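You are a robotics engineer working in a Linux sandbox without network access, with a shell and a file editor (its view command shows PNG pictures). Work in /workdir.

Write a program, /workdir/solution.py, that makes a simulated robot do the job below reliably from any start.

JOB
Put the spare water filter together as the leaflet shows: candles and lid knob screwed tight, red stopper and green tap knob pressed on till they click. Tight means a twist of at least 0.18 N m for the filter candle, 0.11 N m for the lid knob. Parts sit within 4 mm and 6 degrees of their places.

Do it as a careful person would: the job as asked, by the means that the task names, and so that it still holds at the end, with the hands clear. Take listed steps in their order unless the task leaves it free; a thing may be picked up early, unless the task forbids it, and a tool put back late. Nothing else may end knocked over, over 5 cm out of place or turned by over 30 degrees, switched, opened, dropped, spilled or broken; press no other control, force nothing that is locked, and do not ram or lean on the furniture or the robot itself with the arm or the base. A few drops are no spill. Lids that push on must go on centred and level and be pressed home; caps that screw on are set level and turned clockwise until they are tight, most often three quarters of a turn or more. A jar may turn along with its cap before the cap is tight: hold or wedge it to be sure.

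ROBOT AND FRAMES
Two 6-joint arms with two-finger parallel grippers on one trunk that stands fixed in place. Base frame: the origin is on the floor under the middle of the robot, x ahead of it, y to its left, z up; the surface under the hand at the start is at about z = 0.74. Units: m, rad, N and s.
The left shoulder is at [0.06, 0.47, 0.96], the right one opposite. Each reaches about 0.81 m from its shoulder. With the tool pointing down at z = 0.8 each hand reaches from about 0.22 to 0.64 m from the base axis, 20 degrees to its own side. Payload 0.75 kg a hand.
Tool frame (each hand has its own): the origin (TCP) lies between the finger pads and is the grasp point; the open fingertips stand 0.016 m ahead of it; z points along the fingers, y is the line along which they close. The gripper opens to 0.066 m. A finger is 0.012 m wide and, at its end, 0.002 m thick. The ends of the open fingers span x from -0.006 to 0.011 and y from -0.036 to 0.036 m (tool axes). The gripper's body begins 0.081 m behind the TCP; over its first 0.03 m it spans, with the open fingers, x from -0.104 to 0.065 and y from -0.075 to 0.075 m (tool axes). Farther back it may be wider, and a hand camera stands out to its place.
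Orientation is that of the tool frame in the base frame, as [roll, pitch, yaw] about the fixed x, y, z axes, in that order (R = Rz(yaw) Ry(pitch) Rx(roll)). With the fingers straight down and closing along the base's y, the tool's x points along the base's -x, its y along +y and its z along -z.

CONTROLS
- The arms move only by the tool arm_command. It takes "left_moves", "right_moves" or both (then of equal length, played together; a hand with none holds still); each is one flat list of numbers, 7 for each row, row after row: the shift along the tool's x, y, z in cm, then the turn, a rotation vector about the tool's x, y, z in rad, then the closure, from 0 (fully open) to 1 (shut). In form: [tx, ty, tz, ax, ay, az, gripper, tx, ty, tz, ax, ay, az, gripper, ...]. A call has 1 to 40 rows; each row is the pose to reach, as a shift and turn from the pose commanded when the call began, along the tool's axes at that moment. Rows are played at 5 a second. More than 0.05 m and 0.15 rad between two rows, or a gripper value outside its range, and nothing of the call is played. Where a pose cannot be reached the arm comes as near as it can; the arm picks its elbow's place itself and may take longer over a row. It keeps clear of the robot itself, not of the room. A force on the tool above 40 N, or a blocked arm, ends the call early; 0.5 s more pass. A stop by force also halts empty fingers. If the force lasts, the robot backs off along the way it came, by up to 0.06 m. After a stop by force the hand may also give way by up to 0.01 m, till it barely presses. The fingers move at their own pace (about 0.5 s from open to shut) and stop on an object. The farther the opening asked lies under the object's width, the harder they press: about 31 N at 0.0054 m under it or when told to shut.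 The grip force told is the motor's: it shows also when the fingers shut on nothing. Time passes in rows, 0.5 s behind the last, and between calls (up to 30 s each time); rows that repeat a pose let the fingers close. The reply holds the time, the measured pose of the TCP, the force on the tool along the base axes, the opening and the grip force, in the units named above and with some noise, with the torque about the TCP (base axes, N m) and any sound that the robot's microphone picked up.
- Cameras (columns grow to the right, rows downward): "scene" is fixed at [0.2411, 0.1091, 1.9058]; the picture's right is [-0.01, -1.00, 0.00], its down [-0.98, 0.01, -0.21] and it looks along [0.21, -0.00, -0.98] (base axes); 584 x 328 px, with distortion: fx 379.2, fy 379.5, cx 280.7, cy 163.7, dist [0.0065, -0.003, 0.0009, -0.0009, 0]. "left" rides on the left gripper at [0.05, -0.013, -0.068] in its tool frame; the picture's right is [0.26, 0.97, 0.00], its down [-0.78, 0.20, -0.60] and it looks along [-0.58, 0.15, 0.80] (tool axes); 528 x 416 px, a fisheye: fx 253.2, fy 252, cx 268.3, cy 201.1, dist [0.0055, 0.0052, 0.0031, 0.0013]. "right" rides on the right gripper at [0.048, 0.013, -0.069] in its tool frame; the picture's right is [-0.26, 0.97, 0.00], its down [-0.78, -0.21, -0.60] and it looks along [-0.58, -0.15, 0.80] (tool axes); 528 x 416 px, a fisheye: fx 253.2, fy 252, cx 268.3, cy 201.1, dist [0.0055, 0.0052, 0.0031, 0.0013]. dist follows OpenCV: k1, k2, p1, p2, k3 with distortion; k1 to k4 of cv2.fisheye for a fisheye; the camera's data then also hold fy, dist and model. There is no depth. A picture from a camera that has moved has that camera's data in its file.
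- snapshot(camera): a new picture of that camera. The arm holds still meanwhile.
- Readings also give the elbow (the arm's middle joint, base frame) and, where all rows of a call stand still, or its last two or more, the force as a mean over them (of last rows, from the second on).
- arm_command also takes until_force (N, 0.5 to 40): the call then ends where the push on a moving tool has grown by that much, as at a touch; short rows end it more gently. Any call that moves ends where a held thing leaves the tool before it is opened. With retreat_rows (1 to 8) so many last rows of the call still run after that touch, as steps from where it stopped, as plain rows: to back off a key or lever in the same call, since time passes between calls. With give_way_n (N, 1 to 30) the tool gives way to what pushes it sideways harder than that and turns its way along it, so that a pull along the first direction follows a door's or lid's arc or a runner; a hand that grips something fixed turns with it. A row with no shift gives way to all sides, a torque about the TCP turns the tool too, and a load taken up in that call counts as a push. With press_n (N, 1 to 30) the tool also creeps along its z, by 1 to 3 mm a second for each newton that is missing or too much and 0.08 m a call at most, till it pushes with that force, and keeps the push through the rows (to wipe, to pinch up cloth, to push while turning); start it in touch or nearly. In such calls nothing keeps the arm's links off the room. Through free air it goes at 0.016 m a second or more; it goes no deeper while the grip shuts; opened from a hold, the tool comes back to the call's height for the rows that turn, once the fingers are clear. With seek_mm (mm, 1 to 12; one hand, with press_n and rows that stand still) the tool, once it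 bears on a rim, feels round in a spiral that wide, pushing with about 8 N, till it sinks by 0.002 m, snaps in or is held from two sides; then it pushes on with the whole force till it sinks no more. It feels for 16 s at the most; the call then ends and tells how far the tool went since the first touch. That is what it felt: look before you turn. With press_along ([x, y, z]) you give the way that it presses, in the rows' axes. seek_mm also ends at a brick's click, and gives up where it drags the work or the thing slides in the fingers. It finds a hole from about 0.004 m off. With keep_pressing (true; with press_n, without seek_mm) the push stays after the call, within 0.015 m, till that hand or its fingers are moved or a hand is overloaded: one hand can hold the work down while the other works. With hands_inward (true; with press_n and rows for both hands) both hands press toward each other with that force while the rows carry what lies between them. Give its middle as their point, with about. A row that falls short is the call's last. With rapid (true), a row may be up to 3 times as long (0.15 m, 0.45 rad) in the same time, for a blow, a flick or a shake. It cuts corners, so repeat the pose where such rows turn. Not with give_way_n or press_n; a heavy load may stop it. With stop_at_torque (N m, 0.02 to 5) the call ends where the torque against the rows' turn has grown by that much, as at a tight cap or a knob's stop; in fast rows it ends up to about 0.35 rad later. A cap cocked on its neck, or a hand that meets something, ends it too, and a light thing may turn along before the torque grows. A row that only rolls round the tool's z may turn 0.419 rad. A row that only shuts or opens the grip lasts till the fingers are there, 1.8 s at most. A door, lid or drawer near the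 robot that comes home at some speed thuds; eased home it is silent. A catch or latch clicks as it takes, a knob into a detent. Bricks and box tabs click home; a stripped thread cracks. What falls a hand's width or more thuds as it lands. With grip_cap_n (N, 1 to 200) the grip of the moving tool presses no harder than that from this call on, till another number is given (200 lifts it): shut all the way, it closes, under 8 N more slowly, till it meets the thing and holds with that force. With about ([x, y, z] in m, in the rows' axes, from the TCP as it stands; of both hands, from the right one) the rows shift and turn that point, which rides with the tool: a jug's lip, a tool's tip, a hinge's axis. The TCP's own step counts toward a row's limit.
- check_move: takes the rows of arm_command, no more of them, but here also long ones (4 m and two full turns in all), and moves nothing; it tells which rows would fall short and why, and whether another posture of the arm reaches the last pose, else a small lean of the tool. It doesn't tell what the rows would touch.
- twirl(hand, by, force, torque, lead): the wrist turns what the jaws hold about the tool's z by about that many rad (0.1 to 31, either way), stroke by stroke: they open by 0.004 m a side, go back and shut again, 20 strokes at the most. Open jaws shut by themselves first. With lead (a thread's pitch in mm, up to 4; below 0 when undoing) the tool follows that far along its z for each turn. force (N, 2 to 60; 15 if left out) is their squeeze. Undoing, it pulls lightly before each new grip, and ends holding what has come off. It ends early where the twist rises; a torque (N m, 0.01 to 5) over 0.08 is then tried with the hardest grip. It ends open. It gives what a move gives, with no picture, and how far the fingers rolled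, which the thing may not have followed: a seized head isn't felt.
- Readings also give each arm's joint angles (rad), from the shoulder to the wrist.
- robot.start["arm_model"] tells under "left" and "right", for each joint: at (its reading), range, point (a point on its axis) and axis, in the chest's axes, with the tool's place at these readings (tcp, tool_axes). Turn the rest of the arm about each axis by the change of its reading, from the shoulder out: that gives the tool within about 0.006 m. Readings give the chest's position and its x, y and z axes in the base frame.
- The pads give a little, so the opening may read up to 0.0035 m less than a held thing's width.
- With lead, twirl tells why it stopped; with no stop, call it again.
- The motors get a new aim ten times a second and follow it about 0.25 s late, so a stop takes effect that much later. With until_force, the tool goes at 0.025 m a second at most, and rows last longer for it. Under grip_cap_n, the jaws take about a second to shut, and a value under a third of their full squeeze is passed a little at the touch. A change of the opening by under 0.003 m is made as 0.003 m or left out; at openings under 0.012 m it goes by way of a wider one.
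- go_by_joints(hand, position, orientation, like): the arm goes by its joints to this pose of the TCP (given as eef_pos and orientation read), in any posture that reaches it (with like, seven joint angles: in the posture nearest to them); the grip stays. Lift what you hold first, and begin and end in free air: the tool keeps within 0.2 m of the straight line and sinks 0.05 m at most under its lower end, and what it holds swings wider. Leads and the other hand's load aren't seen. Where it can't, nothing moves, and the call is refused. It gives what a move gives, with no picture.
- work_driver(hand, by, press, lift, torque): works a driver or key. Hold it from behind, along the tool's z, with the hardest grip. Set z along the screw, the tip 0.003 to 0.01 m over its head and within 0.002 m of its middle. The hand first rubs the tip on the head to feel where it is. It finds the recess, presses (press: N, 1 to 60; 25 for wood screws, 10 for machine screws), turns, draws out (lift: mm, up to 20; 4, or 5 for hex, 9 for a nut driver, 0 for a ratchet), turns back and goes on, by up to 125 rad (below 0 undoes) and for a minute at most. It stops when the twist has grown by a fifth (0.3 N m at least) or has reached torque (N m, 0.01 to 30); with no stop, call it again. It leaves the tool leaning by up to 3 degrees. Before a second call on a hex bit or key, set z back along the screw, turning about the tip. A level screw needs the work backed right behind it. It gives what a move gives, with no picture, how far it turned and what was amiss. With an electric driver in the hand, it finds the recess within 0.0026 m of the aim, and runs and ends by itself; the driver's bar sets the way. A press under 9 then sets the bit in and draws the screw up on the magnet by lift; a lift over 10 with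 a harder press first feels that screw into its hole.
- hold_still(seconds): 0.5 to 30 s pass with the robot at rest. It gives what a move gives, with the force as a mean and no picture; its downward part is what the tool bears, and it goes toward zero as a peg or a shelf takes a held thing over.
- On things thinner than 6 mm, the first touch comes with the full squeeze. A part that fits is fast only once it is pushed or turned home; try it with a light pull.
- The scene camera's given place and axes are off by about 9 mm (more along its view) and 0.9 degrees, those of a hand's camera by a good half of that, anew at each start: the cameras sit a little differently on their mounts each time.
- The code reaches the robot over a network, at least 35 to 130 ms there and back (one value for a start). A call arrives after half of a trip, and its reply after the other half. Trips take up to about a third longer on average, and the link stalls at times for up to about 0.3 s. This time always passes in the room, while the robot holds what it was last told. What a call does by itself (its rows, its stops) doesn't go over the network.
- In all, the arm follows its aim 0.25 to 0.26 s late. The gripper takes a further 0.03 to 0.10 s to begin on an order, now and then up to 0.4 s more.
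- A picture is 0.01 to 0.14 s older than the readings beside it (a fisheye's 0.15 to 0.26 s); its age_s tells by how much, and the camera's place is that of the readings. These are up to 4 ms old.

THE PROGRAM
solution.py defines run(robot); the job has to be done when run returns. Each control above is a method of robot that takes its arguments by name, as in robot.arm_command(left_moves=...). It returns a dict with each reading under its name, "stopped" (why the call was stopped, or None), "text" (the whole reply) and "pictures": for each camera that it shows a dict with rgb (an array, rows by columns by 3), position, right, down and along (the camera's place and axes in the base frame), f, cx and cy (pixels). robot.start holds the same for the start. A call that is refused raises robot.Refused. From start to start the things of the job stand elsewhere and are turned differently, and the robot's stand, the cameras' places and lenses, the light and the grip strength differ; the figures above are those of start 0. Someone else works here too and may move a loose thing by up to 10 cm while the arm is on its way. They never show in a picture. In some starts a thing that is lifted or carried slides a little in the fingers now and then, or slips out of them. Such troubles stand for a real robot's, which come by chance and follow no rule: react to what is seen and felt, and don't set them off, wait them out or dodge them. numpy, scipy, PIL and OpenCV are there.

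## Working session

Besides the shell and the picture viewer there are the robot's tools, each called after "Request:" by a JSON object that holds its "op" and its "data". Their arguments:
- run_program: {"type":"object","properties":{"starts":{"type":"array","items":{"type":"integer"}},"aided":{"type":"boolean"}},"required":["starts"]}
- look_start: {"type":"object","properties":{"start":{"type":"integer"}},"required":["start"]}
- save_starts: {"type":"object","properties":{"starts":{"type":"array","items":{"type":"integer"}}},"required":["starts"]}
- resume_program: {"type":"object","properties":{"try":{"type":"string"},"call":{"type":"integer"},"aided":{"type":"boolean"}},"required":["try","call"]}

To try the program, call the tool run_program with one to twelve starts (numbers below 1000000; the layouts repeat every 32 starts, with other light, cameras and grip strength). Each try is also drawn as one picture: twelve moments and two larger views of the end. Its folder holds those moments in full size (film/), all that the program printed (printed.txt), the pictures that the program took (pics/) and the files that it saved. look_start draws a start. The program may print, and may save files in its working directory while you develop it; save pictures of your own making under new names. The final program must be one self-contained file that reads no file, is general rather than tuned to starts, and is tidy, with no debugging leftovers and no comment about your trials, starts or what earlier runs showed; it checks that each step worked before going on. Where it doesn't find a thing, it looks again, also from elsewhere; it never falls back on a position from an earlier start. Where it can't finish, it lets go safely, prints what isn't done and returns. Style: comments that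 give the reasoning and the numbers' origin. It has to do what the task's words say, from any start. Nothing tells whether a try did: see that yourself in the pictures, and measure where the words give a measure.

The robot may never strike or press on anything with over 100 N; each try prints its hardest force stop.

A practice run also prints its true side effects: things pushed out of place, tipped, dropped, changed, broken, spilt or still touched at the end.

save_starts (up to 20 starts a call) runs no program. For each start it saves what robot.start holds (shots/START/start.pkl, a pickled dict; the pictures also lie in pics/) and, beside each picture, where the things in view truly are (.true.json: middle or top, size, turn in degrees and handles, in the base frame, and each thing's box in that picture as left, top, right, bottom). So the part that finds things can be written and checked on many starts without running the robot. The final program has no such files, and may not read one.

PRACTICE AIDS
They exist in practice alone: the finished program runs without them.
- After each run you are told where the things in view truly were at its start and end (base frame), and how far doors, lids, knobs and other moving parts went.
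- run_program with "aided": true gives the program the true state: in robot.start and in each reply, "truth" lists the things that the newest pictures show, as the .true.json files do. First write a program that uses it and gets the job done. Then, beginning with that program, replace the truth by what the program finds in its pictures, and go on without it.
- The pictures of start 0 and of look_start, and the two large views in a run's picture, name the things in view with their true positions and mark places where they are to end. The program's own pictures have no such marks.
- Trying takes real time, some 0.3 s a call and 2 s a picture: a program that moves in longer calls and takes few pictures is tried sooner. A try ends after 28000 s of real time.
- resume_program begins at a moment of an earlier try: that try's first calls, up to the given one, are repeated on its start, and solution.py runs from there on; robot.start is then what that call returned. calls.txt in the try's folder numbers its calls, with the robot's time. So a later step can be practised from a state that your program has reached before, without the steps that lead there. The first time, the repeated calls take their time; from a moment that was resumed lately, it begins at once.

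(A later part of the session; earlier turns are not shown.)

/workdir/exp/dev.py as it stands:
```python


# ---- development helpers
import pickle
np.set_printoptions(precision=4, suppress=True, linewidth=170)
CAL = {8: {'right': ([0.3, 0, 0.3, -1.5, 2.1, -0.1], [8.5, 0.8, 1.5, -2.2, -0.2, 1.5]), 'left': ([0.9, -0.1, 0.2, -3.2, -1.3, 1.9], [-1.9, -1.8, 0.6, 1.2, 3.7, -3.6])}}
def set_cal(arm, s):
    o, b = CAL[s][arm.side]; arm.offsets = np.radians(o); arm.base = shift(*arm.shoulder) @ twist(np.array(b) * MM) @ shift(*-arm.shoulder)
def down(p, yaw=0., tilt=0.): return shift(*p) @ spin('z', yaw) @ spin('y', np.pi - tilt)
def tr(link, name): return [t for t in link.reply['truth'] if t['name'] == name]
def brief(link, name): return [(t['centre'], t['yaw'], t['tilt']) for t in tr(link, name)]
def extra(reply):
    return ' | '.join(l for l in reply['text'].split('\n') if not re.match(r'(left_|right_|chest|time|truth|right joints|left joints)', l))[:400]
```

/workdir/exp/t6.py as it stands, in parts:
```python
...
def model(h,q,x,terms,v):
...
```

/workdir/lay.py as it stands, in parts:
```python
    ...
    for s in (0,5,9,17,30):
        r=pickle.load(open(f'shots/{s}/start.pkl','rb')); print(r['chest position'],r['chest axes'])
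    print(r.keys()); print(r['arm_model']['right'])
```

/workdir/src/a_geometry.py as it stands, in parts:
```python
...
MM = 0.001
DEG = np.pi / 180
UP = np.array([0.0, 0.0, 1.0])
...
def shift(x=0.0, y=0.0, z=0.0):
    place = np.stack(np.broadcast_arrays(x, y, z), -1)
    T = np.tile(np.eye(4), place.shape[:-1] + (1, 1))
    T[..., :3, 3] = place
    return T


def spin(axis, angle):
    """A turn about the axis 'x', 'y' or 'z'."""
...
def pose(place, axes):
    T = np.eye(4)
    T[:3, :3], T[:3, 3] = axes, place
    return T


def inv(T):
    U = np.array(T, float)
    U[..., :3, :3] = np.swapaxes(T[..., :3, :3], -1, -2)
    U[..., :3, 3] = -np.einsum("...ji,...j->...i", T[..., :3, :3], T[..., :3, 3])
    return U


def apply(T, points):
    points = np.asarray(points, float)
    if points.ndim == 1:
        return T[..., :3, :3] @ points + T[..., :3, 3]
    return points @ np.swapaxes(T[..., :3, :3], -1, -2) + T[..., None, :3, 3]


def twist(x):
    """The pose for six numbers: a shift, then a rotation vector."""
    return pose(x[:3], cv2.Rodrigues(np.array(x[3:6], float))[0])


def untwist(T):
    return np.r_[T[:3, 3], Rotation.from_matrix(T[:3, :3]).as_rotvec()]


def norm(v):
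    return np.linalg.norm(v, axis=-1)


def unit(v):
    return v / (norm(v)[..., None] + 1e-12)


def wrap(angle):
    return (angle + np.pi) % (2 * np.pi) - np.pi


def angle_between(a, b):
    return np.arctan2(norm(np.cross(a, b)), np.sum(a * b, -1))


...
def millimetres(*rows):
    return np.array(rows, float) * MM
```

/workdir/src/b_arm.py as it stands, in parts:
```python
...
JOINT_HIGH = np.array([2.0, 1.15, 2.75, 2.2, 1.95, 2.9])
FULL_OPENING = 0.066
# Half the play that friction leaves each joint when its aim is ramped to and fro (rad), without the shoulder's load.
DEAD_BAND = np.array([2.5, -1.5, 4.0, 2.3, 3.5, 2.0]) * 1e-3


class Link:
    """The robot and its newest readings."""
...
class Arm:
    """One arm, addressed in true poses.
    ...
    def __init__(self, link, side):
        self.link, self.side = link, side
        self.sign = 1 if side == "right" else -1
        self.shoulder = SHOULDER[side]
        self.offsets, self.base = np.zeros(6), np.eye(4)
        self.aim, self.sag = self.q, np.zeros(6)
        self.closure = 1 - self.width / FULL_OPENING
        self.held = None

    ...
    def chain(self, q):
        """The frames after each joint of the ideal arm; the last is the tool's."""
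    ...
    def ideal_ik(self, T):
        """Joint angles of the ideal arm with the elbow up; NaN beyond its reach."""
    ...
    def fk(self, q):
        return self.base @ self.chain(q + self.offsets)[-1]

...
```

```bash
cd /workdir
python3 - <<'E'
s=open('src/b_arm.py').read()
s=s.replace("self.closure = 1 - self.width / FULL_OPENING","self.closure = 0.0")
s=s.replace('''FULL_OPENING = 0.066
''','''FULL_OPENING = 0.066
# The hand cameras' places in the tool frame as the robot gives them (shift, rotation vector).
GIVEN_MOUNT = {"left": twist([0.0479, -0.0127, -0.07, -0.5434, -0.4185, 1.2642]),
               "right": twist([0.0479, 0.0127, -0.07, -0.4477, -0.5825, 1.7592])}
''')
s=s.replace("self.offsets, self.base = np.zeros(6), np.eye(4)","self.offsets, self.base, self.mount = np.zeros(6), np.eye(4), GIVEN_MOUNT[side]\n        self.cast = np.zeros(3)")
open('src/b_arm.py','w').write(s)
E
cat > src/c_parts.py <<'E'


# ----------------------------------------------------------------------------
# Shapes. Lengths are given in mm, measured from the parts' outlines in hand-camera pictures.
# ----------------------------------------------------------------------------

TABLE = 0.74


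def circle(count):
    angles = np.linspace(0, 2 * np.pi, int(count), endpoint=False)
    return np.c_[np.cos(angles), np.sin(angles), 0 * angles]


class Solid:
    """A solid of revolution about the z axis of `at`; its (radius, height) profile runs with the material on the left."""

    CELL, BORDER = 0.5 * MM, 50 * MM

    def __init__(self, profile, colour=None, at=np.eye(4)):
        self.profile, self.colour, self.at, self.back = millimetres(*profile), colour, at, inv(at)
        self.edges = np.diff(self.profile, axis=0)
        self.normals = unit(self.edges[:, ::-1] * [1, -1])
        self.field = None

    def distance(self, points):
        """Signed distance from the surface, looked up in a table; it levels off at BORDER."""
        if self.field is None:
            corners = (self.profile + self.BORDER) / self.CELL
            whole = np.vstack([corners, (corners * [-1, 1] + [2 * self.BORDER / self.CELL, 0])])
            inside = np.zeros(np.ceil(corners.max(0) + self.BORDER / self.CELL).astype(int)[::-1], np.uint8)
            cv2.fillPoly(inside, list(np.round(whole).astype(np.int32).reshape(2, -1, 2)), 1)
            self.field = self.CELL * (cv2.distanceTransform(1 - inside, cv2.DIST_L2, 5)
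                                      - cv2.distanceTransform(inside, cv2.DIST_L2, 5))
        p = apply(self.back, points)
        cells = [np.clip((v + self.BORDER) / self.CELL + 0.5, 0, n - 1).astype(int)
                 for v, n in zip((p[:, 2], np.hypot(p[:, 0], p[:, 1])), self.field.shape)]
        return self.field[cells[0], cells[1]]

    def hides(self, points, eye):
        """Which points this solid hides from the eye: the rays are cut with each cone and disc of its surface."""
        p = apply(self.back, points)
        ray = apply(self.back, eye) - p
        length = norm(ray)[:, None]
        (px, py, pz), (dx, dy, dz) = p.T[:, :, None], (ray / length).T[:, :, None]
        (r0, z0), (dr, rise) = self.profile[:-1].T, self.edges.T
        with np.errstate(all="ignore"):
            t = (z0 - pz) / dz
            along = (np.hypot(px + t * dx, py + t * dy) - r0) / dr
            hit = (rise == 0) & (t > MM) & (t < length) & (along > 0) & (along < 1)
            slope = dr / rise
            r = r0 + slope * (pz - z0)
            a, b = dx * dx + dy * dy - (slope * dz) ** 2, px * dx + py * dy - r * slope * dz
            root = np.sqrt(b * b - a * (px * px + py * py - r * r))
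            for t in ((-b - root) / a, (-b + root) / a):
                along = (pz + t * dz - z0) / rise
                hit |= (t > MM) & (t < length) & (along > 0) & (along < 1)
        return hit.any(1)

    def skin(self, gap=4 * MM):
        rings = [start + edge * f for start, edge in zip(self.profile, self.edges)
                 for f in np.arange(0, 1, min(1, 3 * gap / norm(edge)))]
        return apply(self.at, np.vstack([circle(1 + 2 * np.pi * r / gap) * r + UP * z for r, z in rings]))

    def outline(self, eye, gap):
        """Points where the surface turns away from the eye, and the directions that lead out of the silhouette."""
        eye = apply(self.back, eye)
        points, outward = [], []
        for i, (r, z) in enumerate(self.profile[:-1]):
            before, after = self.normals[i - 1], self.normals[i]
            if r > 0 and before[0] * after[1] - before[1] * after[0] > 0:
                e = circle(np.clip(2 * np.pi * r / gap, 16, 120))
                p = e * r + UP * z
                n0, n1 = e * before[0] + UP * before[1], e * after[0] + UP * after[1]
                turns = (n0 * (eye - p)).sum(1) * (n1 * (eye - p)).sum(1) < 0
                points.append(p[turns])
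                outward.append(across(e[:, [1, 0, 2]] * [-1, 1, 0], eye - p, n0 + n1)[turns])
            cosine = (r - after[1] * (eye[2] - z) / max(after[0], 1e-9)) / (norm(eye[:2]) + 1e-9)
            if after[0] > 0.1 and abs(cosine) < 1:
                count = max(1, int(norm(self.edges[i]) / gap))
                line = self.profile[i] + (np.arange(count)[:, None] + 0.5) / count * self.edges[i]
                for angle in np.arctan2(eye[1], eye[0]) + np.arccos(cosine) * np.array([1, -1]):
                    e = np.array([np.cos(angle), np.sin(angle), 0])
                    points.append(line[:, :1] * e + line[:, 1:] * UP)
                    outward.append(np.tile(e * after[0] + UP * after[1], (count, 1)))
        points, outward = apply(self.at, np.vstack(points)), np.vstack(outward) @ self.at[:3, :3].T
        return points, outward


class Ring:
    """A circle on a surface where a colour ends. `facing` is the surface's normal and `outward` leads out of the colour,
    both as (radial, axial)."""

    def __init__(self, radius, height, facing, outward, colour, at=np.eye(4)):
        self.radius, self.height, self.colour, self.at = radius * MM, height * MM, colour, at
        self.facing, self.outward = facing, outward

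    def outline(self, eye, gap):
        e = circle(np.clip(2 * np.pi * self.radius / gap, 16, 120))
        p = e * self.radius + UP * self.height
        sight = unit(apply(inv(self.at), eye) - p)
        seen = ((e * self.facing[0] + UP * self.facing[1]) * sight).sum(1) > 0.25
        outward = across(e[:, [1, 0, 2]] * [-1, 1, 0], sight, e * self.outward[0] + UP * self.outward[1])
        return apply(self.at, p[seen]), outward[seen] @ self.at[:3, :3].T


def across(tangent, sight, side):
    """The direction across an edge as the eye sees it, toward the given side."""
    n = unit(np.cross(tangent, sight))
    return n * np.sign((n * side).sum(1))[:, None]


class Block:
    """A box between two corners."""

    def __init__(self, low, high, at=np.eye(4)):
        (self.low, self.high), self.at, self.back = millimetres(low, high), at, inv(at)

    def distance(self, points):
        p = apply(self.back, points)
        out = np.maximum(self.low - p, p - self.high)
        return norm(np.maximum(out, 0)) + np.minimum(out.max(1), 0)

    def hides(self, points, eye):
        p = apply(self.back, points)
        with np.errstate(all="ignore"):
            t = (np.array([self.low, self.high])[:, None] - p) / (apply(self.back, eye) - p)
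        return np.maximum(t.min(0).max(1), 0.01) < np.minimum(t.max(0).min(1), 1)

    def skin(self, gap=8 * MM):
        axes = [np.linspace(a, b, int((b - a) / gap) + 2) for a, b in zip(self.low, self.high)]
        p = np.stack(np.meshgrid(*axes), -1).reshape(-1, 3)
        return apply(self.at, p[((p == self.low) | (p == self.high)).sum(1) >= 2])


def cylinder(radius, low, high, colour=None, at=np.eye(4)):
    return Solid([(0, low), (radius, low), (radius, high), (0, high)], colour, at)


class Kind:
    """A sort of thing: the solids it takes up, and the marks by which it is seen (its solids, if none are given)."""

    def __init__(self, name, solids, marks=None):
        self.name, self.solids, self.marks = name, solids, marks or solids
        self.skin = np.vstack([solid.skin() for solid in solids])
        self.low, self.high = self.skin.min(0), self.skin.max(0)
        self.middle = (self.low + self.high) / 2
        self.reach = norm(self.skin - self.middle).max()
        self.radius, self.height = self.high[0], self.high[2]
        self.rests = [np.eye(4)]


class Thing:
    """A thing of the job. T is its pose in the base frame, or in the tool frame while an arm holds it."""

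    def __init__(self, kind, T):
        self.kind, self.T = kind, T
        self.arm = None
        self.fitted = False

    @property
    def name(self):
        return self.kind.name

    @property
    def middle(self):
        return apply(self.T, self.kind.middle)

    def distance(self, points):
        p = apply(inv(self.T), points)
        return np.min([solid.distance(p) for solid in self.kind.solids], 0)


def lying(height, droop=0.0):
    """On its side, the axis along x; `height` is that of the thing's origin, `droop` the tilt of its top."""
    return shift(z=height * MM) @ spin("y", np.pi / 2 + droop)


# Each thing's origin is on its axis at its lowest point as built in; z is up. The crock's tap points along -y.
PEG = shift(0, -0.120, 0.049)
STOPPER_HOLE = shift(0, 0.034, 0.004)
SOCKETS = [shift(x, -0.017, 0.010) for x in (-0.029, 0.029)]
HOLDER_HOLES = [shift(x, 0, 0.016) for x in (-0.06, 0, 0.06)]
SIDEWAYS, UPWARD = (1, 0), (0, 1)

TAP = [cylinder(8, 76, 118, "white", shift(z=0.036) @ spin("x", np.pi / 2)),
       Solid([(0, -33), (6, -33), (10, -20), (10, 0), (0, 0)], "white", PEG), cylinder(3.5, 0, 9, "white", PEG)]
CROCK = Kind("crock", [Solid([(0, 0), (74, 0), (78, 5), (78, 120), (72, 120), (72, 7), (0, 7)])] + TAP,
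             [Solid([(0, 2), (74.4, 2), (77.8, 5.3), (78, 119.5), (0, 119.5)], "cream")] + TAP)
CHAMBER = Kind("upper chamber",
               [Solid([(0, 0), (62, 0), (62, 10), (75, 11), (76, 95), (72, 95), (72, 14), (59, 13), (59, 4), (0, 4)])],
               [Solid([(0, 0), (62, 0), (62, 10), (75, 11.7), (76, 95), (0, 95)], "sky"),
                Ring(8.5, 0, UPWARD, SIDEWAYS, "red", STOPPER_HOLE)]
               + [Ring(9, 0, UPWARD, SIDEWAYS, "brass", socket) for socket in SOCKETS])
LID_BODY = Solid([(0, 0), (68, 0), (68, 8), (77, 8), (77, 10.3), (12.5, 18), (12.5, 34), (0, 34)], "sky")
LID = Kind("lid", [LID_BODY, cylinder(3.5, 34, 44)], [LID_BODY])
COLLAR = Kind("collar", [Solid([(66.2, 0), (71, 0), (71, 8), (80.8, 8), (80.5, 19.7), (66.2, 19.7), (66.2, 0)], "blue")])
CARTRIDGE = Kind("cartridge", [cylinder(21.7, 0, 76, "white")])
SEAL = Kind("seal", [Solid([(9.7, 0), (18.2, 0), (18.2, 10), (9.7, 10), (9.7, 0)], "black")])
TAP_KNOB = Kind("tap knob", [Solid([(0, 0), (12, 0), (11.4, 19), (0, 19)], "green")])
LID_KNOB = Kind("lid knob", [cylinder(15.5, 0, 21, "black")])
STOPPER = Kind("stopper", [Solid([(0, 0), (4.5, 0), (4.5, 8), (11, 8), (11, 13), (7, 13), (7, 41), (0, 41)], "red")])
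CANDLE_BODY = Solid([(0, 0), (4.5, 0), (4.5, 8), (18, 8), (18, 18), (17.5, 18), (17.5, 77), (14, 82), (0, 82)], "candle")
CANDLE = Kind("candle", [CANDLE_BODY], [CANDLE_BODY, Ring(18, 18, SIDEWAYS, UPWARD, "blue")])
HOLDER = Kind("holder", [Block((-90, -28, 0), (90, 28, 16))],
              [Ring(5.5, 0, UPWARD, SIDEWAYS, "hole", hole) for hole in HOLDER_HOLES])
STOPPER.rests = [lying(12.3, 7.5 * DEG)]
CANDLE.rests = [lying(18.2, 1 * DEG)]

# A finger's cross-sections in the tool frame: z, then x from and to, then y from and to beyond half the opening.
FINGER = millimetres((15.1, -0.8, 9.4, -0.1, 0), (5.2, -4.7, 12, 1.1, 3.5), (-14.9, -10.7, 15.5, 2.4, 13.4),
                     (-38.6, -19.1, 20.6, 4.7, 22.5), (-46.8, -21.9, 28.1, 5.4, 23.7), (-53.4, -24.3, 28.7, 6.1, 24.3),
                     (-63, -20, 22, 7, 26), (-81, -20, 20, 7, 27))


def finger_corners(opening, steps):
    """The four long edges of both fingers, as an array of finger, section, corner, xyz."""
    marks = np.arange(0, len(FINGER) - 1 + 1e-9, 1 / steps)
    z, x0, x1, y0, y1 = (np.interp(marks, np.arange(len(FINGER)), column) for column in FINGER.T)
    return np.array([np.stack([np.c_[x, side * (y + opening / 2), z]
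                               for x, y in ((x0, y0), (x1, y0), (x1, y1), (x0, y1))], 1) for side in (1, -1)])
E
cat > src/d_vision.py <<'E'


# ----------------------------------------------------------------------------
# Seeing. A thing is found by its colour, then its model's outline is fitted to the edges in the pictures.
# ----------------------------------------------------------------------------

def over(value, level, width):
    return np.clip(0.5 + 0.5 * (value - level) / width, 0, 1)


def every(*tests):
    return np.minimum.reduce(tests)


# Colours in u = log(red/green), v = log(blue/green) and l = mean log brightness, which shading leaves much alone.
# Each camera's cast is taken out by bringing the table's wood to WOOD.
WOOD = np.array([0.17, -0.31, 4.62])
COLOURS = {
    "sky": lambda u, v, l: every(over(v, 0.0, 0.06), over(-u, 0.08, 0.05), over(-v, -0.45, 0.08), over(l, 3.9, 0.2)),
    "blue": lambda u, v, l: every(over(v, 0.25, 0.2), over(v - u, 0.6, 0.2)),
    "cream": lambda u, v, l: every(over(v, -0.21, 0.06), over(l, 4.1, 0.2), over(u, -0.07, 0.05)),
    "white": lambda u, v, l: every(over(v, -0.12, 0.06), over(l, 4.1, 0.2), over(u, -0.1, 0.05)),
    "candle": lambda u, v, l: np.maximum(COLOURS["white"](u, v, l), COLOURS["blue"](u, v, l)),
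    "black": lambda u, v, l: every(over(-l, -4.15, 0.2), over(v, -0.26, 0.08), over(-v, -0.3, 0.08), over(-u, -0.4, 0.1)),
    "hole": lambda u, v, l: every(over(-l, -4.2, 0.3), over(-v, -0.1, 0.1)),
    "finger": lambda u, v, l: every(over(-l, -4.6, 0.2), over(v, -0.16, 0.08), over(u, -0.2, 0.06), over(-v, -0.25, 0.08)),
    "red": lambda u, v, l: over(u + v / 2, 0.38, 0.15),
    "brass": lambda u, v, l: over(-v, 0.3, 0.15),
    "green": lambda u, v, l: every(over(-u, 0.15, 0.2), over(-v, 0.2, 0.1)),
}


def sample(image, pixels):
    flat = np.ascontiguousarray(pixels.reshape(-1, pixels.shape[-2], 2), np.float32)
    values = cv2.remap(image, flat, None, cv2.INTER_LINEAR, borderMode=cv2.BORDER_REPLICATE)
    return values.reshape(pixels.shape[:-1] + image.shape[2:])


class View:
    """A hand camera's picture, with the posture in which it was taken."""

    def __init__(self, arm, picture):
        self.arm, self.lens, self.opening = arm, picture, arm.width
        u, _, vt = np.linalg.svd(np.stack([picture["right"], picture["down"], picture["along"]], 1))
        self.q = arm.ideal_ik(pose(picture["position"], u @ vt) @ inv(GIVEN_MOUNT[arm.side]))
        self.rgb = cv2.GaussianBlur(picture["rgb"].astype(np.float32), (0, 0), 0.7)
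        log = np.log(self.rgb + 6)
        u, v, l = log[..., 0] - log[..., 1], log[..., 2] - log[..., 1], log.mean(2)
        wood = (u - v > 0.35) & (l > 3.8) & (u > 0.05) & (u < 0.35)
        if wood.sum() > 15000:
            arm.cast = np.array([np.median(channel[wood]) for channel in (u, v, l)]) - WOOD
        self.uvl = [channel - np.float32(cast) for channel, cast in zip((u, v, l), arm.cast)]
        self.likeness = {}
        self.nudge = np.eye(4)
        self.mask_fingers()

    @property
    def camera(self):
        return self.nudge @ self.arm.fk(self.q) @ self.arm.mount

    def seen_from(self, thing):
        """A thing's pose in the camera's frame."""
        return inv(self.arm.mount if thing.arm is self.arm else self.camera) @ thing.T

    def like(self, colour):
        if colour not in self.likeness:
            self.likeness[colour] = COLOURS[colour](*self.uvl).astype(np.float32)
        return self.likeness[colour]

    def project(self, points):
        """Camera frame to pixels, by OpenCV's fisheye model."""
        lens, k = self.lens, self.lens["dist"]
        r = np.hypot(points[..., 0], points[..., 1]) + 1e-12
        t = np.minimum(np.arctan2(r, points[..., 2]), 1.5)
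        s = t * t
        scale = t * (1 + s * (k[0] + s * (k[1] + s * (k[2] + s * k[3])))) / r
        return np.stack([lens["f"] * scale * points[..., 0] + lens["cx"],
                         lens["fy"] * scale * points[..., 1] + lens["cy"]], -1)

    def mask_fingers(self):
        """`fingers` is 1 on the fingers; `usable` is 1 inside the lens's circle and clear of them."""
        mask = np.zeros(self.rgb.shape[:2], np.uint8)
        corners = finger_corners(self.opening, 2)
        rings = np.stack([corners, (corners + np.roll(corners, -1, 2)) / 2], 3).reshape(2, -1, 8, 3)
        for finger in np.round(16 * self.project(apply(inv(self.arm.mount), rings))).astype(np.int32):
            for a, b in zip(finger, finger[1:]):
                for k in range(8):
                    cv2.fillConvexPoly(mask, cv2.convexHull(np.array([a[k], a[k - 1], b[k], b[k - 1]])), 1, 8, 4)
        rows, columns = np.indices(mask.shape)
        self.lit = (np.hypot(columns - self.lens["cx"], rows - self.lens["cy"]) < 268).astype(np.float32)
        self.lit[:4] = self.lit[-4:] = self.lit[:, :4] = self.lit[:, -4:] = 0
        self.fingers = mask.astype(np.float32)
        self.usable = self.lit * (1 - cv2.dilate(mask, np.ones((7, 7), np.uint8)))

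    def outline(self, thing, others):
        """The visible stretches of a thing's marks: (colour, points, outward directions) in the camera's frame."""
        T = self.seen_from(thing)
        middle = apply(T, thing.kind.middle)
        size = np.arcsin(min(1, thing.kind.reach / norm(middle)))
        if angle_between(middle, UP) > 1.05 + size:
            return []
        covers = [(inv(T), thing.kind)]
        for other in others:
            if other is not thing and other.arm in (None, self.arm):
                U = self.seen_from(other)
                there = apply(U, other.kind.middle)
                if (norm(there) - other.kind.reach < norm(middle) + thing.kind.reach
                        and angle_between(there, middle) < size + np.arcsin(min(1, other.kind.reach / norm(there)))):
                    covers.append((inv(U), other.kind))
        stretches = []
        for mark in thing.kind.marks:
            points, outward = mark.outline(inv(T)[:3, 3], max(1.5 * MM, 0.018 * norm(middle)))
            points, outward = apply(T, points), outward @ T[:3, :3].T
            clear = points + 0.8 * MM * (outward - unit(points))
            seen = np.ones(len(points), bool)
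            for back, kind in covers:
                for solid in kind.solids:
                    seen[seen] = ~solid.hides(apply(back, clear[seen]), back[:3, 3])
            if seen.sum() > 2:
                stretches.append((mark.colour, points[seen], outward[seen]))
        return stretches

    def finger_outline(self):
        """The same for the fingers' own edges, which show where the camera sits on the hand."""
        corners = apply(inv(self.arm.mount), finger_corners(self.opening, 4)[:, :21])
        points = ((corners[:, 1:] + corners[:, :-1]) / 2).reshape(-1, 3)
        normal = unit(np.cross(np.diff(corners, axis=1).reshape(-1, 3), points))
        ahead, behind = (sample(self.fingers, self.project(points + s * normal * norm(points)[:, None]))
                         for s in (0.01, -0.01))
        rim = abs(ahead - behind) > 0.9
        return [("finger", points[rim], (normal * np.sign(behind - ahead)[:, None])[rim])]

    def edges(self, colour, points, outward, reach):
        """Search across the outline, `reach` pixels either way, for where the colour ends.

        Returns how far out (pixels) the edge lies, how a point's shift changes that, and which points are in sight and
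        which of those have an edge."""
        pixels = self.project(points)
        slopes = np.stack([(self.project(points + 1e-6 * e) - pixels) / 1e-6 for e in np.eye(3)], 2)
        along = np.einsum("nij,nj->ni", slopes, np.cross(unit(points), outward))
        normal = unit(along[:, ::-1] * [1, -1])
        normal *= np.sign(np.einsum("ni,nij,nj->n", normal, slopes, outward))[:, None]
        steps = np.arange(-reach - 4, reach + 4.01, 0.5)
        line = pixels[:, None] + steps[:, None] * normal[:, None]
        total = np.cumsum(np.c_[np.zeros(len(line)), sample(self.like(colour), line)], 1)
        j = np.arange(8, len(steps) - 8)
        drop = (total[:, j] - total[:, j - 6] - total[:, j + 7] + total[:, j + 1]) / 6
        best = np.argmax(drop * (1 - 0.3 * (steps[j] / reach) ** 2), 1)
        rows = np.arange(len(line))
        # The colour test says which edge it is; the steepest change of the raw colour says where exactly.
        profile = sample(self.rgb, line[rows[:, None], j[best][:, None] + np.arange(-8, 9)])
        shade = np.einsum("nkc,nc->nk", profile, profile[:, 2:5].mean(1) - profile[:, 12:15].mean(1))
        slope = np.maximum(shade[:, 2:-4] - shade[:, 4:-2], 0)
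        slope = np.maximum(slope - 0.5 * slope.max(1, keepdims=True), 0)
        offset = steps[j[best]] + 0.5 * (slope @ np.arange(-5, 6)) / (slope.sum(1) + 1e-6)
        usable = self.lit if colour == "finger" else self.usable
        in_sight = sample(usable, pixels) > 0.99
        found = in_sight & (drop[rows, best] > 0.4) & (sample(usable, pixels + offset[:, None] * normal) > 0.99)
        return offset, np.einsum("ni,nij->nj", normal, slopes), in_sight, found

    def equations(self, stretches, reach):
        """Weighted normal equations for a small motion (in the camera's frame) that takes an outline to its edges."""
        H, g, counts = np.zeros((6, 6)), np.zeros(6), np.zeros(2)
        for colour, points, outward in stretches:
            offset, slope, in_sight, found = self.edges(colour, points, outward, reach)
            J = np.c_[slope, np.cross(points, slope)]
            # Neighbouring edge points err alike (facets, shading), so each counts as good to 1.2 pixels only.
            scale = max(0.8, reach / 4)
            weight = found / (1 + (offset / scale) ** 2) / (1.5 * scale) ** 2
            H += J.T @ (J * weight[:, None])
            g += J.T @ (weight * offset)
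            counts += in_sight.sum(), (found & (abs(offset) < 2)).sum()
        return H, g, counts


def carry(T):
    """The 6x6 matrix that takes a small motion from the frame T into the frame in which T is given."""
    R, p = T[:3, :3], T[:3, 3]
    return np.block([[R, np.cross(p, R.T).T], [np.zeros((3, 3)), R]])


# How far things may lie from where they are expected (standard deviations of shift and turn).
ON_TABLE = np.array([0.03, 0.03, 0.3 * MM, 0.002, 0.002, 0.5])
# How far an arm's joint offsets, base and camera mount lie from the ideal (the task's figures for readings and
# cameras), and how far a single posture lies from what these explain.
ARM_SPREAD = np.r_[0.015, 0.015, 0.015, 0.05, 0.05, 0.05, millimetres(9, 3, 3), [0.005] * 3, millimetres(3, 3, 5.5),
                   [0.006] * 3]
POSTURE_SPREAD = np.r_[[0.3 * MM] * 3, [0.0012] * 3]


def adjust(views, spreads, world, reaches, arms=()):
    """Least squares for the poses of the things in `spreads`, and for the calibration of `arms`, over all views.

    `spreads` maps each thing to its freedom: along and about the axes of the base frame (of the tool, if it is held),
    at its middle. Returns for each thing how many outline points are in sight and how many of them lie on an edge."""
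    things = list(spreads)
    prior = np.concatenate([spreads[t] for t in things] + [POSTURE_SPREAD] * len(views) + [ARM_SPREAD] * len(arms))
    slot = {item: slice(6 * k, 6 * k + 6) for k, item in enumerate(things + list(views))}
    slot.update({arm: slice(6 * len(slot) + 18 * k, 6 * len(slot) + 18 * k + 18) for k, arm in enumerate(arms)})
    x = np.zeros(len(prior))
    for arm in arms:
        x[slot[arm]] = np.r_[arm.offsets, untwist(shift(*-arm.shoulder) @ arm.base @ shift(*arm.shoulder)),
                             untwist(inv(GIVEN_MOUNT[arm.side]) @ arm.mount)]
    first = {thing: (thing.T, shift(*thing.middle)) for thing in things}
    for view in views:
        view.nudge = np.eye(4)
    for reach in reaches:
        H, g = np.diag(prior ** -2.0), -x / prior**2
        counts = {thing: np.zeros(2) for thing in things}
        for view in views:
            arm, camera = view.arm, view.camera
            # How the parameters move what the camera sees: by its mount (all), and by the arm (what isn't in the hand).
            by_mount, by_arm = np.zeros((2, 6, len(x)))
            by_arm[:, slot[view]] = -carry(inv(camera) @ shift(*camera[:3, 3]))
            if arm in arms:
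                joints = zip(arm.chain(view.q + arm.offsets), (5, 4, 4, 5, 4, 5), (arm.sign, 1, 1, arm.sign, 1, arm.sign))
                turns = np.array([sign * carry(inv(camera) @ arm.base @ T)[:, axis] for T, axis, sign in joints]).T
                by_arm[:, slot[arm]][:, :12] = -np.c_[turns, carry(inv(camera) @ shift(*arm.shoulder))]
                by_mount[:, slot[arm]][:, 12:] = -np.eye(6)
                h, b, _ = view.equations(view.finger_outline(), reach)
                share = 2 / len(views)  # the fingers look the same in every view
                H += share * by_mount.T @ h @ by_mount
                g += share * by_mount.T @ b
            for thing in things:
                h, b, count = view.equations(view.outline(thing, world), reach)
                if count[0]:
                    A = by_mount + (by_arm if thing.arm is None else 0)
                    A[:, slot[thing]] = carry(inv(camera if thing.arm is None else arm.mount) @ shift(*thing.middle))
                    H += A.T @ h @ A
                    g += A.T @ b
                    counts[thing] += count
        x += np.linalg.solve(H, g)
        for thing, (T, centre) in first.items():
            thing.T = centre @ twist(x[slot[thing]]) @ inv(centre) @ T
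        for arm in arms:
            values = x[slot[arm]]
            arm.offsets = values[:6].copy()
            arm.base = shift(*arm.shoulder) @ twist(values[6:12]) @ shift(*-arm.shoulder)
            arm.mount = GIVEN_MOUNT[arm.side] @ twist(values[12:])
        for view in views:
            centre = shift(*(view.arm.fk(view.q) @ view.arm.mount)[:3, 3])
            view.nudge = centre @ twist(x[slot[view]]) @ inv(centre)
            if arms:
                view.mask_fingers()
    return counts


def match(views, thing, world, span, step):
    """Shift a thing over the table to where its colour best fills its outline and ends there. Returns that score, which
    is about 1 for a thing in plain sight and 0 for none."""
    line = np.arange(-round(span / step), round(span / step) + 1) * step
    shifts = np.stack(np.meshgrid(line, line, [0]), -1).reshape(-1, 3)
    depth = np.array([-1, -0.4, 0.4, 1])[:, None, None] * np.clip(step, 2.5 * MM, 0.4 * thing.kind.radius)
    total, weight = np.zeros((2, len(shifts)))
    for view in views:
        moves = shifts @ view.camera[:3, :3]
        for colour, points, outward in view.outline(thing, world):
            pixels = view.project(points + depth * outward + moves[:, None, None])
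            like, usable = sample(view.like(colour), pixels), sample(view.usable, pixels).min(1)
            inside, outside = like[:, :2].mean(1), like[:, 2:].mean(1)
            total += (usable * (inside - np.minimum(outside, inside + 0.3))).sum(1)
            weight += usable.sum(1)
    scores = total / (weight + 10 + 0.1 * weight.max())
    thing.T = shift(*shifts[scores.argmax()]) @ thing.T
    return scores.max()


# The part of the table within the arms' reach, in cells of 4 mm.
CELL = 4 * MM
TABLE_CELLS = np.stack(np.meshgrid(np.arange(0.16, 0.88, CELL), np.arange(-0.74, 0.70, CELL), [TABLE], indexing="ij"),
                       -1)[:, :, 0]


def colour_map(views, colour, height, world=()):
    """For each cell, how much of the colour the views show at that height over it; near views count more."""
    total, weight = np.zeros((2,) + TABLE_CELLS.shape[:2], np.float32)
    for view in views:
        points = apply(inv(view.camera), TABLE_CELLS + height * UP)
        pixels = view.project(points)
        w = sample(view.usable, pixels) * (0.25 / norm(points)) ** 2
        total += w * sample(view.like(colour), pixels)
        weight += w
    return total / (weight + 0.1)


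def peaks(values, apart, count):
    """The cells with the highest values, at least `apart` from each other."""
    values, found = values.copy(), []
    while len(found) < count and values.max() > 0.05:
        found.append(TABLE_CELLS[np.unravel_index(values.argmax(), values.shape)])
        values[norm(TABLE_CELLS - found[-1]) < apart] = 0
    return found


def search(views, kind, world, count=6, near=None):
    """The likeliest places on the table for a thing of this kind, as (score, thing), the best first."""
    found = []
    for rest in kind.rests:
        middle = apply(rest, kind.middle * UP)
        upright = abs(rest[2, 2]) > 0.9
        values = colour_map(views, kind.marks[0].colour, middle[2])
        # A blob of the thing's size against its surroundings.
        size = kind.radius / CELL
        values = cv2.GaussianBlur(values, (0, 0), size / 2) - 0.7 * cv2.GaussianBlur(values, (0, 0), 2 * size)
        cells = (TABLE_CELLS + middle[2] * UP).reshape(-1, 3)
        for other in world:
            if other.arm is None:
                values[other.distance(cells).reshape(values.shape) < 2 * MM] = 0
        if near is not None:
            values[norm(TABLE_CELLS[..., :2] - near[0][:2]) > near[1]] = 0
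        for cell in peaks(values, 1.5 * kind.radius, count):
            nearest = sorted(views, key=lambda v: norm(v.camera[:3, 3] - cell))[:8]
            tries = [Thing(kind, shift(*cell) @ spin("z", yaw) @ shift(*-middle[:2]) @ rest)
                     for yaw in ([0] if upright else np.arange(12) * np.pi / 6)]
            scores = [match(nearest, thing, world, 0.8 * kind.reach, kind.reach / 6) for thing in tries]
            for k in np.argsort(scores)[::-1][:3]:
                match(nearest, tries[k], world, kind.reach / 6, kind.reach / 18)
                adjust(nearest, {tries[k]: ON_TABLE}, world, (6, 4, 3))
                found.append((match(nearest, tries[k], world, 0, MM), tries[k]))
    return sorted(found, key=lambda pair: -pair[0])
E
cat >> exp/dev.py <<'E'
NAMES = {'filter crock': 'CROCK', 'upper chamber': 'CHAMBER', 'filter lid': 'LID', 'filter collar': 'COLLAR', 'mineral cartridge': 'CARTRIDGE', 'candle seal': 'SEAL', 'tap knob': 'TAP_KNOB', 'lid knob': 'LID_KNOB', 'blanking stopper': 'STOPPER', 'filter candle': 'CANDLE', 'candle holder': 'HOLDER'}
def truth_of(kind, truth): return [t for t in truth if t['name'] in NAMES and globals()[NAMES[t['name']]] is kind]
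def miss(thing, truth, T=None):
    T = thing.T if T is None else T; m = apply(T, thing.kind.middle if thing.kind is not CROCK else [0, -0.026, 0.06]); ts = truth_of(thing.kind, truth)
    if not ts: return f'{thing.name}: no truth'
    t = min(ts, key=lambda t: norm(m - t['centre'])); s = f"{thing.name} {' '.join('%.1f' % v for v in (m - t['centre']) / MM)}"
    if thing.kind in (CROCK, CHAMBER, HOLDER): s += f" yaw {wrap(np.arctan2(T[1,0], T[0,0]) - t['yaw'] * DEG) / DEG:.1f}"
    if t['tilt'] or T[2, 2] < 0.9995: s += f" tilt {np.arccos(np.clip(T[2,2],-1,1)) / DEG:.0f}/{t['tilt']}"
    return s
def draw(view, world, S=2, reach=3):
    im = cv2.resize(view.lens['rgb'], None, fx=S, fy=S, interpolation=cv2.INTER_CUBIC)
    for st in [view.outline(t, world) for t in world if t.arm in (None, view.arm)] + [view.finger_outline()]:
        for colour, P, N in st:
            off, _, sight, found = view.edges(colour, P, N, reach)
            for p, s, f in zip(view.project(P), sight, found & (abs(off) < 2)):
                if s: cv2.circle(im, tuple(np.round((p * S + (S - 1) / 2) * 8).astype(int)), 7, (0, 255, 0) if f else (255, 0, 255), -1, cv2.LINE_AA, 3)
    return im[::-1, ::-1]
def sheet(ims, cols, out='/workdir/v/a.png', f=1):
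    while len(ims) % cols: ims = ims + [ims[0] * 0]
    W = np.vstack([np.hstack(ims[i:i + cols]) for i in range(0, len(ims), cols)])
    if f != 1: W = cv2.resize(W, None, fx=f, fy=f, interpolation=cv2.INTER_AREA)
    cv2.imwrite(out, W[..., ::-1])
def load_survey(run):
    start, log = pickle.load(open(f'/workdir/runs/{run}/log.pkl', 'rb'))
    class Rb: pass
    rb = Rb(); rb.start = start; link = Link(rb); arms = {h: Arm(link, h) for h in ('left', 'right')}
    return arms, [View(arms[h], p) for h, p, r in log], log[-1][2]['truth']
E
cat > lib.py <<'E'
import glob
exec(''.join(open(f).read() for f in sorted(glob.glob('/workdir/src/*.py'))+['/workdir/exp/dev.py']))
E
cat > exp/t12.py <<'E'
exec(open('lib.py').read()); import time,sys
for s in sys.argv[1:]:
    arms,views,truth=load_survey(f'010_start{s}'); t0=time.time(); world=[]
    for kind in (COLLAR,CHAMBER,LID,CROCK):
        vals=colour_map(views,kind.marks[0].colour,kind.height/2); vals=cv2.GaussianBlur(vals,(0,0),kind.radius/CELL/1.3); f=[]
        for c in peaks(vals,0.12,4):
            if any(norm(o.T[:3,3]-c)<0.1 for o in world): continue
            t=Thing(kind,shift(*c)); f.append((match(views,t,world,0.06,0.012),t))
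        f.sort(key=lambda p:-p[0]); world.append(f[0][1]); print(' ',miss(world[-1],truth),[round(p[0],2) for p in f])
    c=adjust(views,{t:ON_TABLE for t in world},world,(30,30,20,20,12,8,5,3,3),list(arms.values()))
    print(s,round(time.time()-t0),[(miss(t,truth),c[t]) for t in world])
    for a in arms.values(): print('  ',np.degrees(a.offsets).round(1),(untwist(shift(*-a.shoulder)@a.base@shift(*a.shoulder))/MM).round(1),(untwist(inv(GIVEN_MOUNT[a.side])@a.mount)/MM).round(1))
sheet([draw(v,world,1) for v in views[9:]],3)
E
python3 exp/t12.py 0 8
```

```text
  collar -8.0 -8.0 -0.1 [np.float64(0.45), np.float64(0.17), np.float64(0.09), np.float64(0.06)]
  upper chamber -22.0 -15.0 0.5 yaw 61.0 [np.float64(0.29), np.float64(0.17), np.float64(0.14), np.float64(0.11)]
  lid -5.0 -5.0 0.0 [np.float64(0.39), np.float64(0.13), np.float64(0.06)]
  crock -349.0 -763.0 0.0 yaw 90.0 [np.float64(0.17), np.float64(0.1), np.float64(0.08), np.float64(0.05)]
0 3 [('collar -2.4 3.6 -0.1', array([851., 688.])), ('upper chamber -0.3 3.5 0.6 yaw 61.0', array([589., 529.])), ('lid -2.9 3.5 -0.2', array([699., 604.])), ('crock -342.4 -747.3 -0.0 yaw 87.6', array([380.,  51.]))]
   [-0.4 -0.1 -0.2  0.8  0.6  1.7] [-0.2  2.   3.5  6.   5.7  0.8] [ -0.9   5.5  -0.6 -10.2   1.9  -3.3]
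   [-0.7 -0.3 -0.1  3.4 -0.8  0.5] [-3.  -2.5 -0.2  1.8  4.  -1.3] [ 3.5  0.4 -1.7 -2.3 -2.1  4.5]
  collar -11.0 -4.0 -0.1 [np.float64(0.29), np.float64(0.06), np.float64(0.04), np.float64(0.04)]
  upper chamber 6.0 21.0 0.5 yaw -3.0 [np.float64(0.38), np.float64(0.32), np.float64(0.21), np.float64(0.08)]
  lid -24.0 8.0 0.0 [np.float64(0.33), np.float64(0.08)]
  crock -325.0 667.0 0.0 yaw 94.0 [np.float64(0.13), np.float64(0.09), np.float64(0.07), np.float64(0.05)]
8 3 [('collar -3.4 -0.1 0.1', array([1109.,  871.])), ('upper chamber -4.2 -0.4 0.4 yaw 7.1', array([903., 731.])), ('lid -4.2 0.6 -0.0', array([775., 663.])), ('crock -324.1 689.8 -0.1 yaw 93.1', array([574.,  66.]))]
   [ 1.  -0.2  0.1 -3.2 -1.4  1.8] [-6.3 -1.3  1.1  3.3  5.1 -2. ] [ -1.3  -0.4   2.1 -10.3   6.5   2.3]
   [ 0.4 -0.4  0.5 -1.5  2.1 -0.2] [ 4.6  1.3  1.2 -5.3  2.5  0.8] [-4.4 -2.2  8.4  7.9 -3.   3. ]
```

View /workdir/v/a.png

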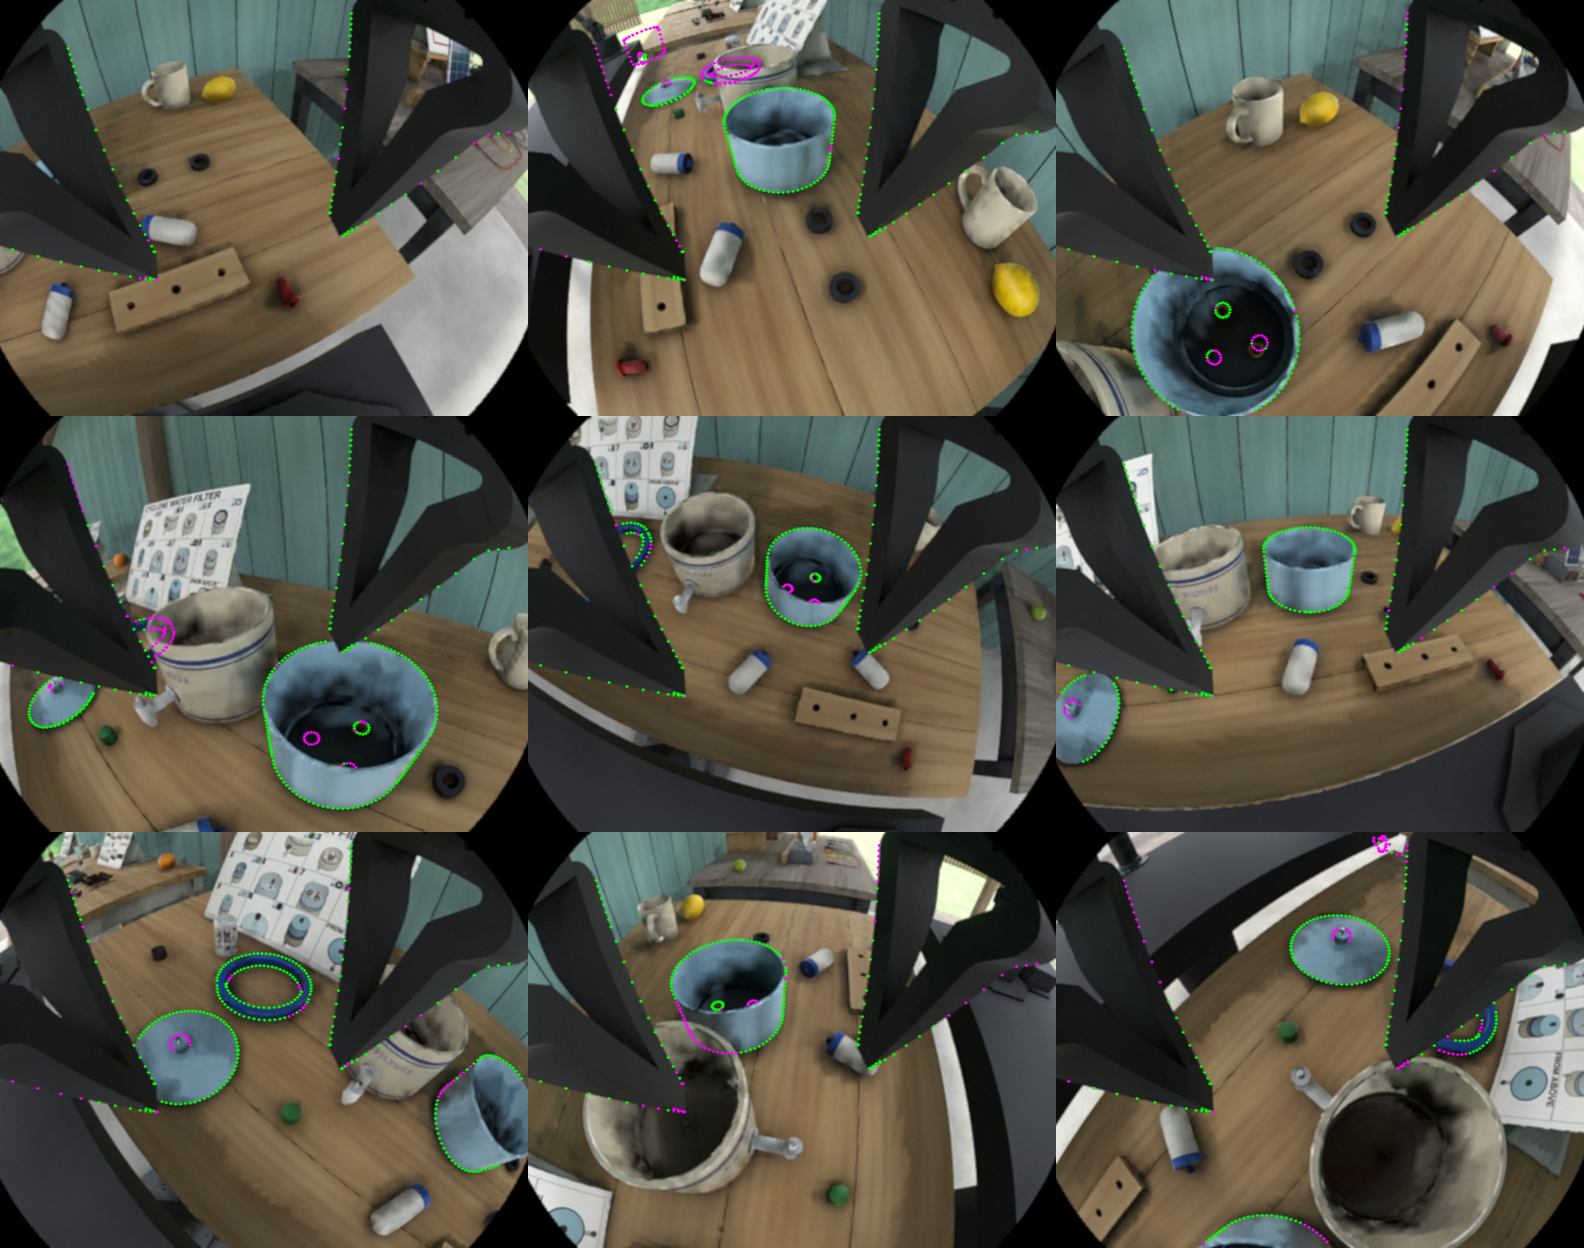

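```bash
cd /workdir; cat > exp/t13.py <<'E'
exec(open('lib.py').read())
ims=[]
for s,k in ((8,12),(0,15),(13,16)):
    arms,views,truth=load_survey(f'010_start{s}'); v=views[k]; g=lambda a: np.repeat((np.clip(a,0,1)*255).astype(np.uint8)[::-1,::-1,None],3,2)
    u,vv,l=v.uvl
    ims+=[v.lens['rgb'][::-1,::-1],g((vv-u+0.6)/0.8),g(v.like('cream')),np.dstack([g(v.like(c))[...,0] for c in('black','white','blue')])]
sheet(ims,4,f=0.9)
E
python3 exp/t13.py
```

```text
(no output)
```

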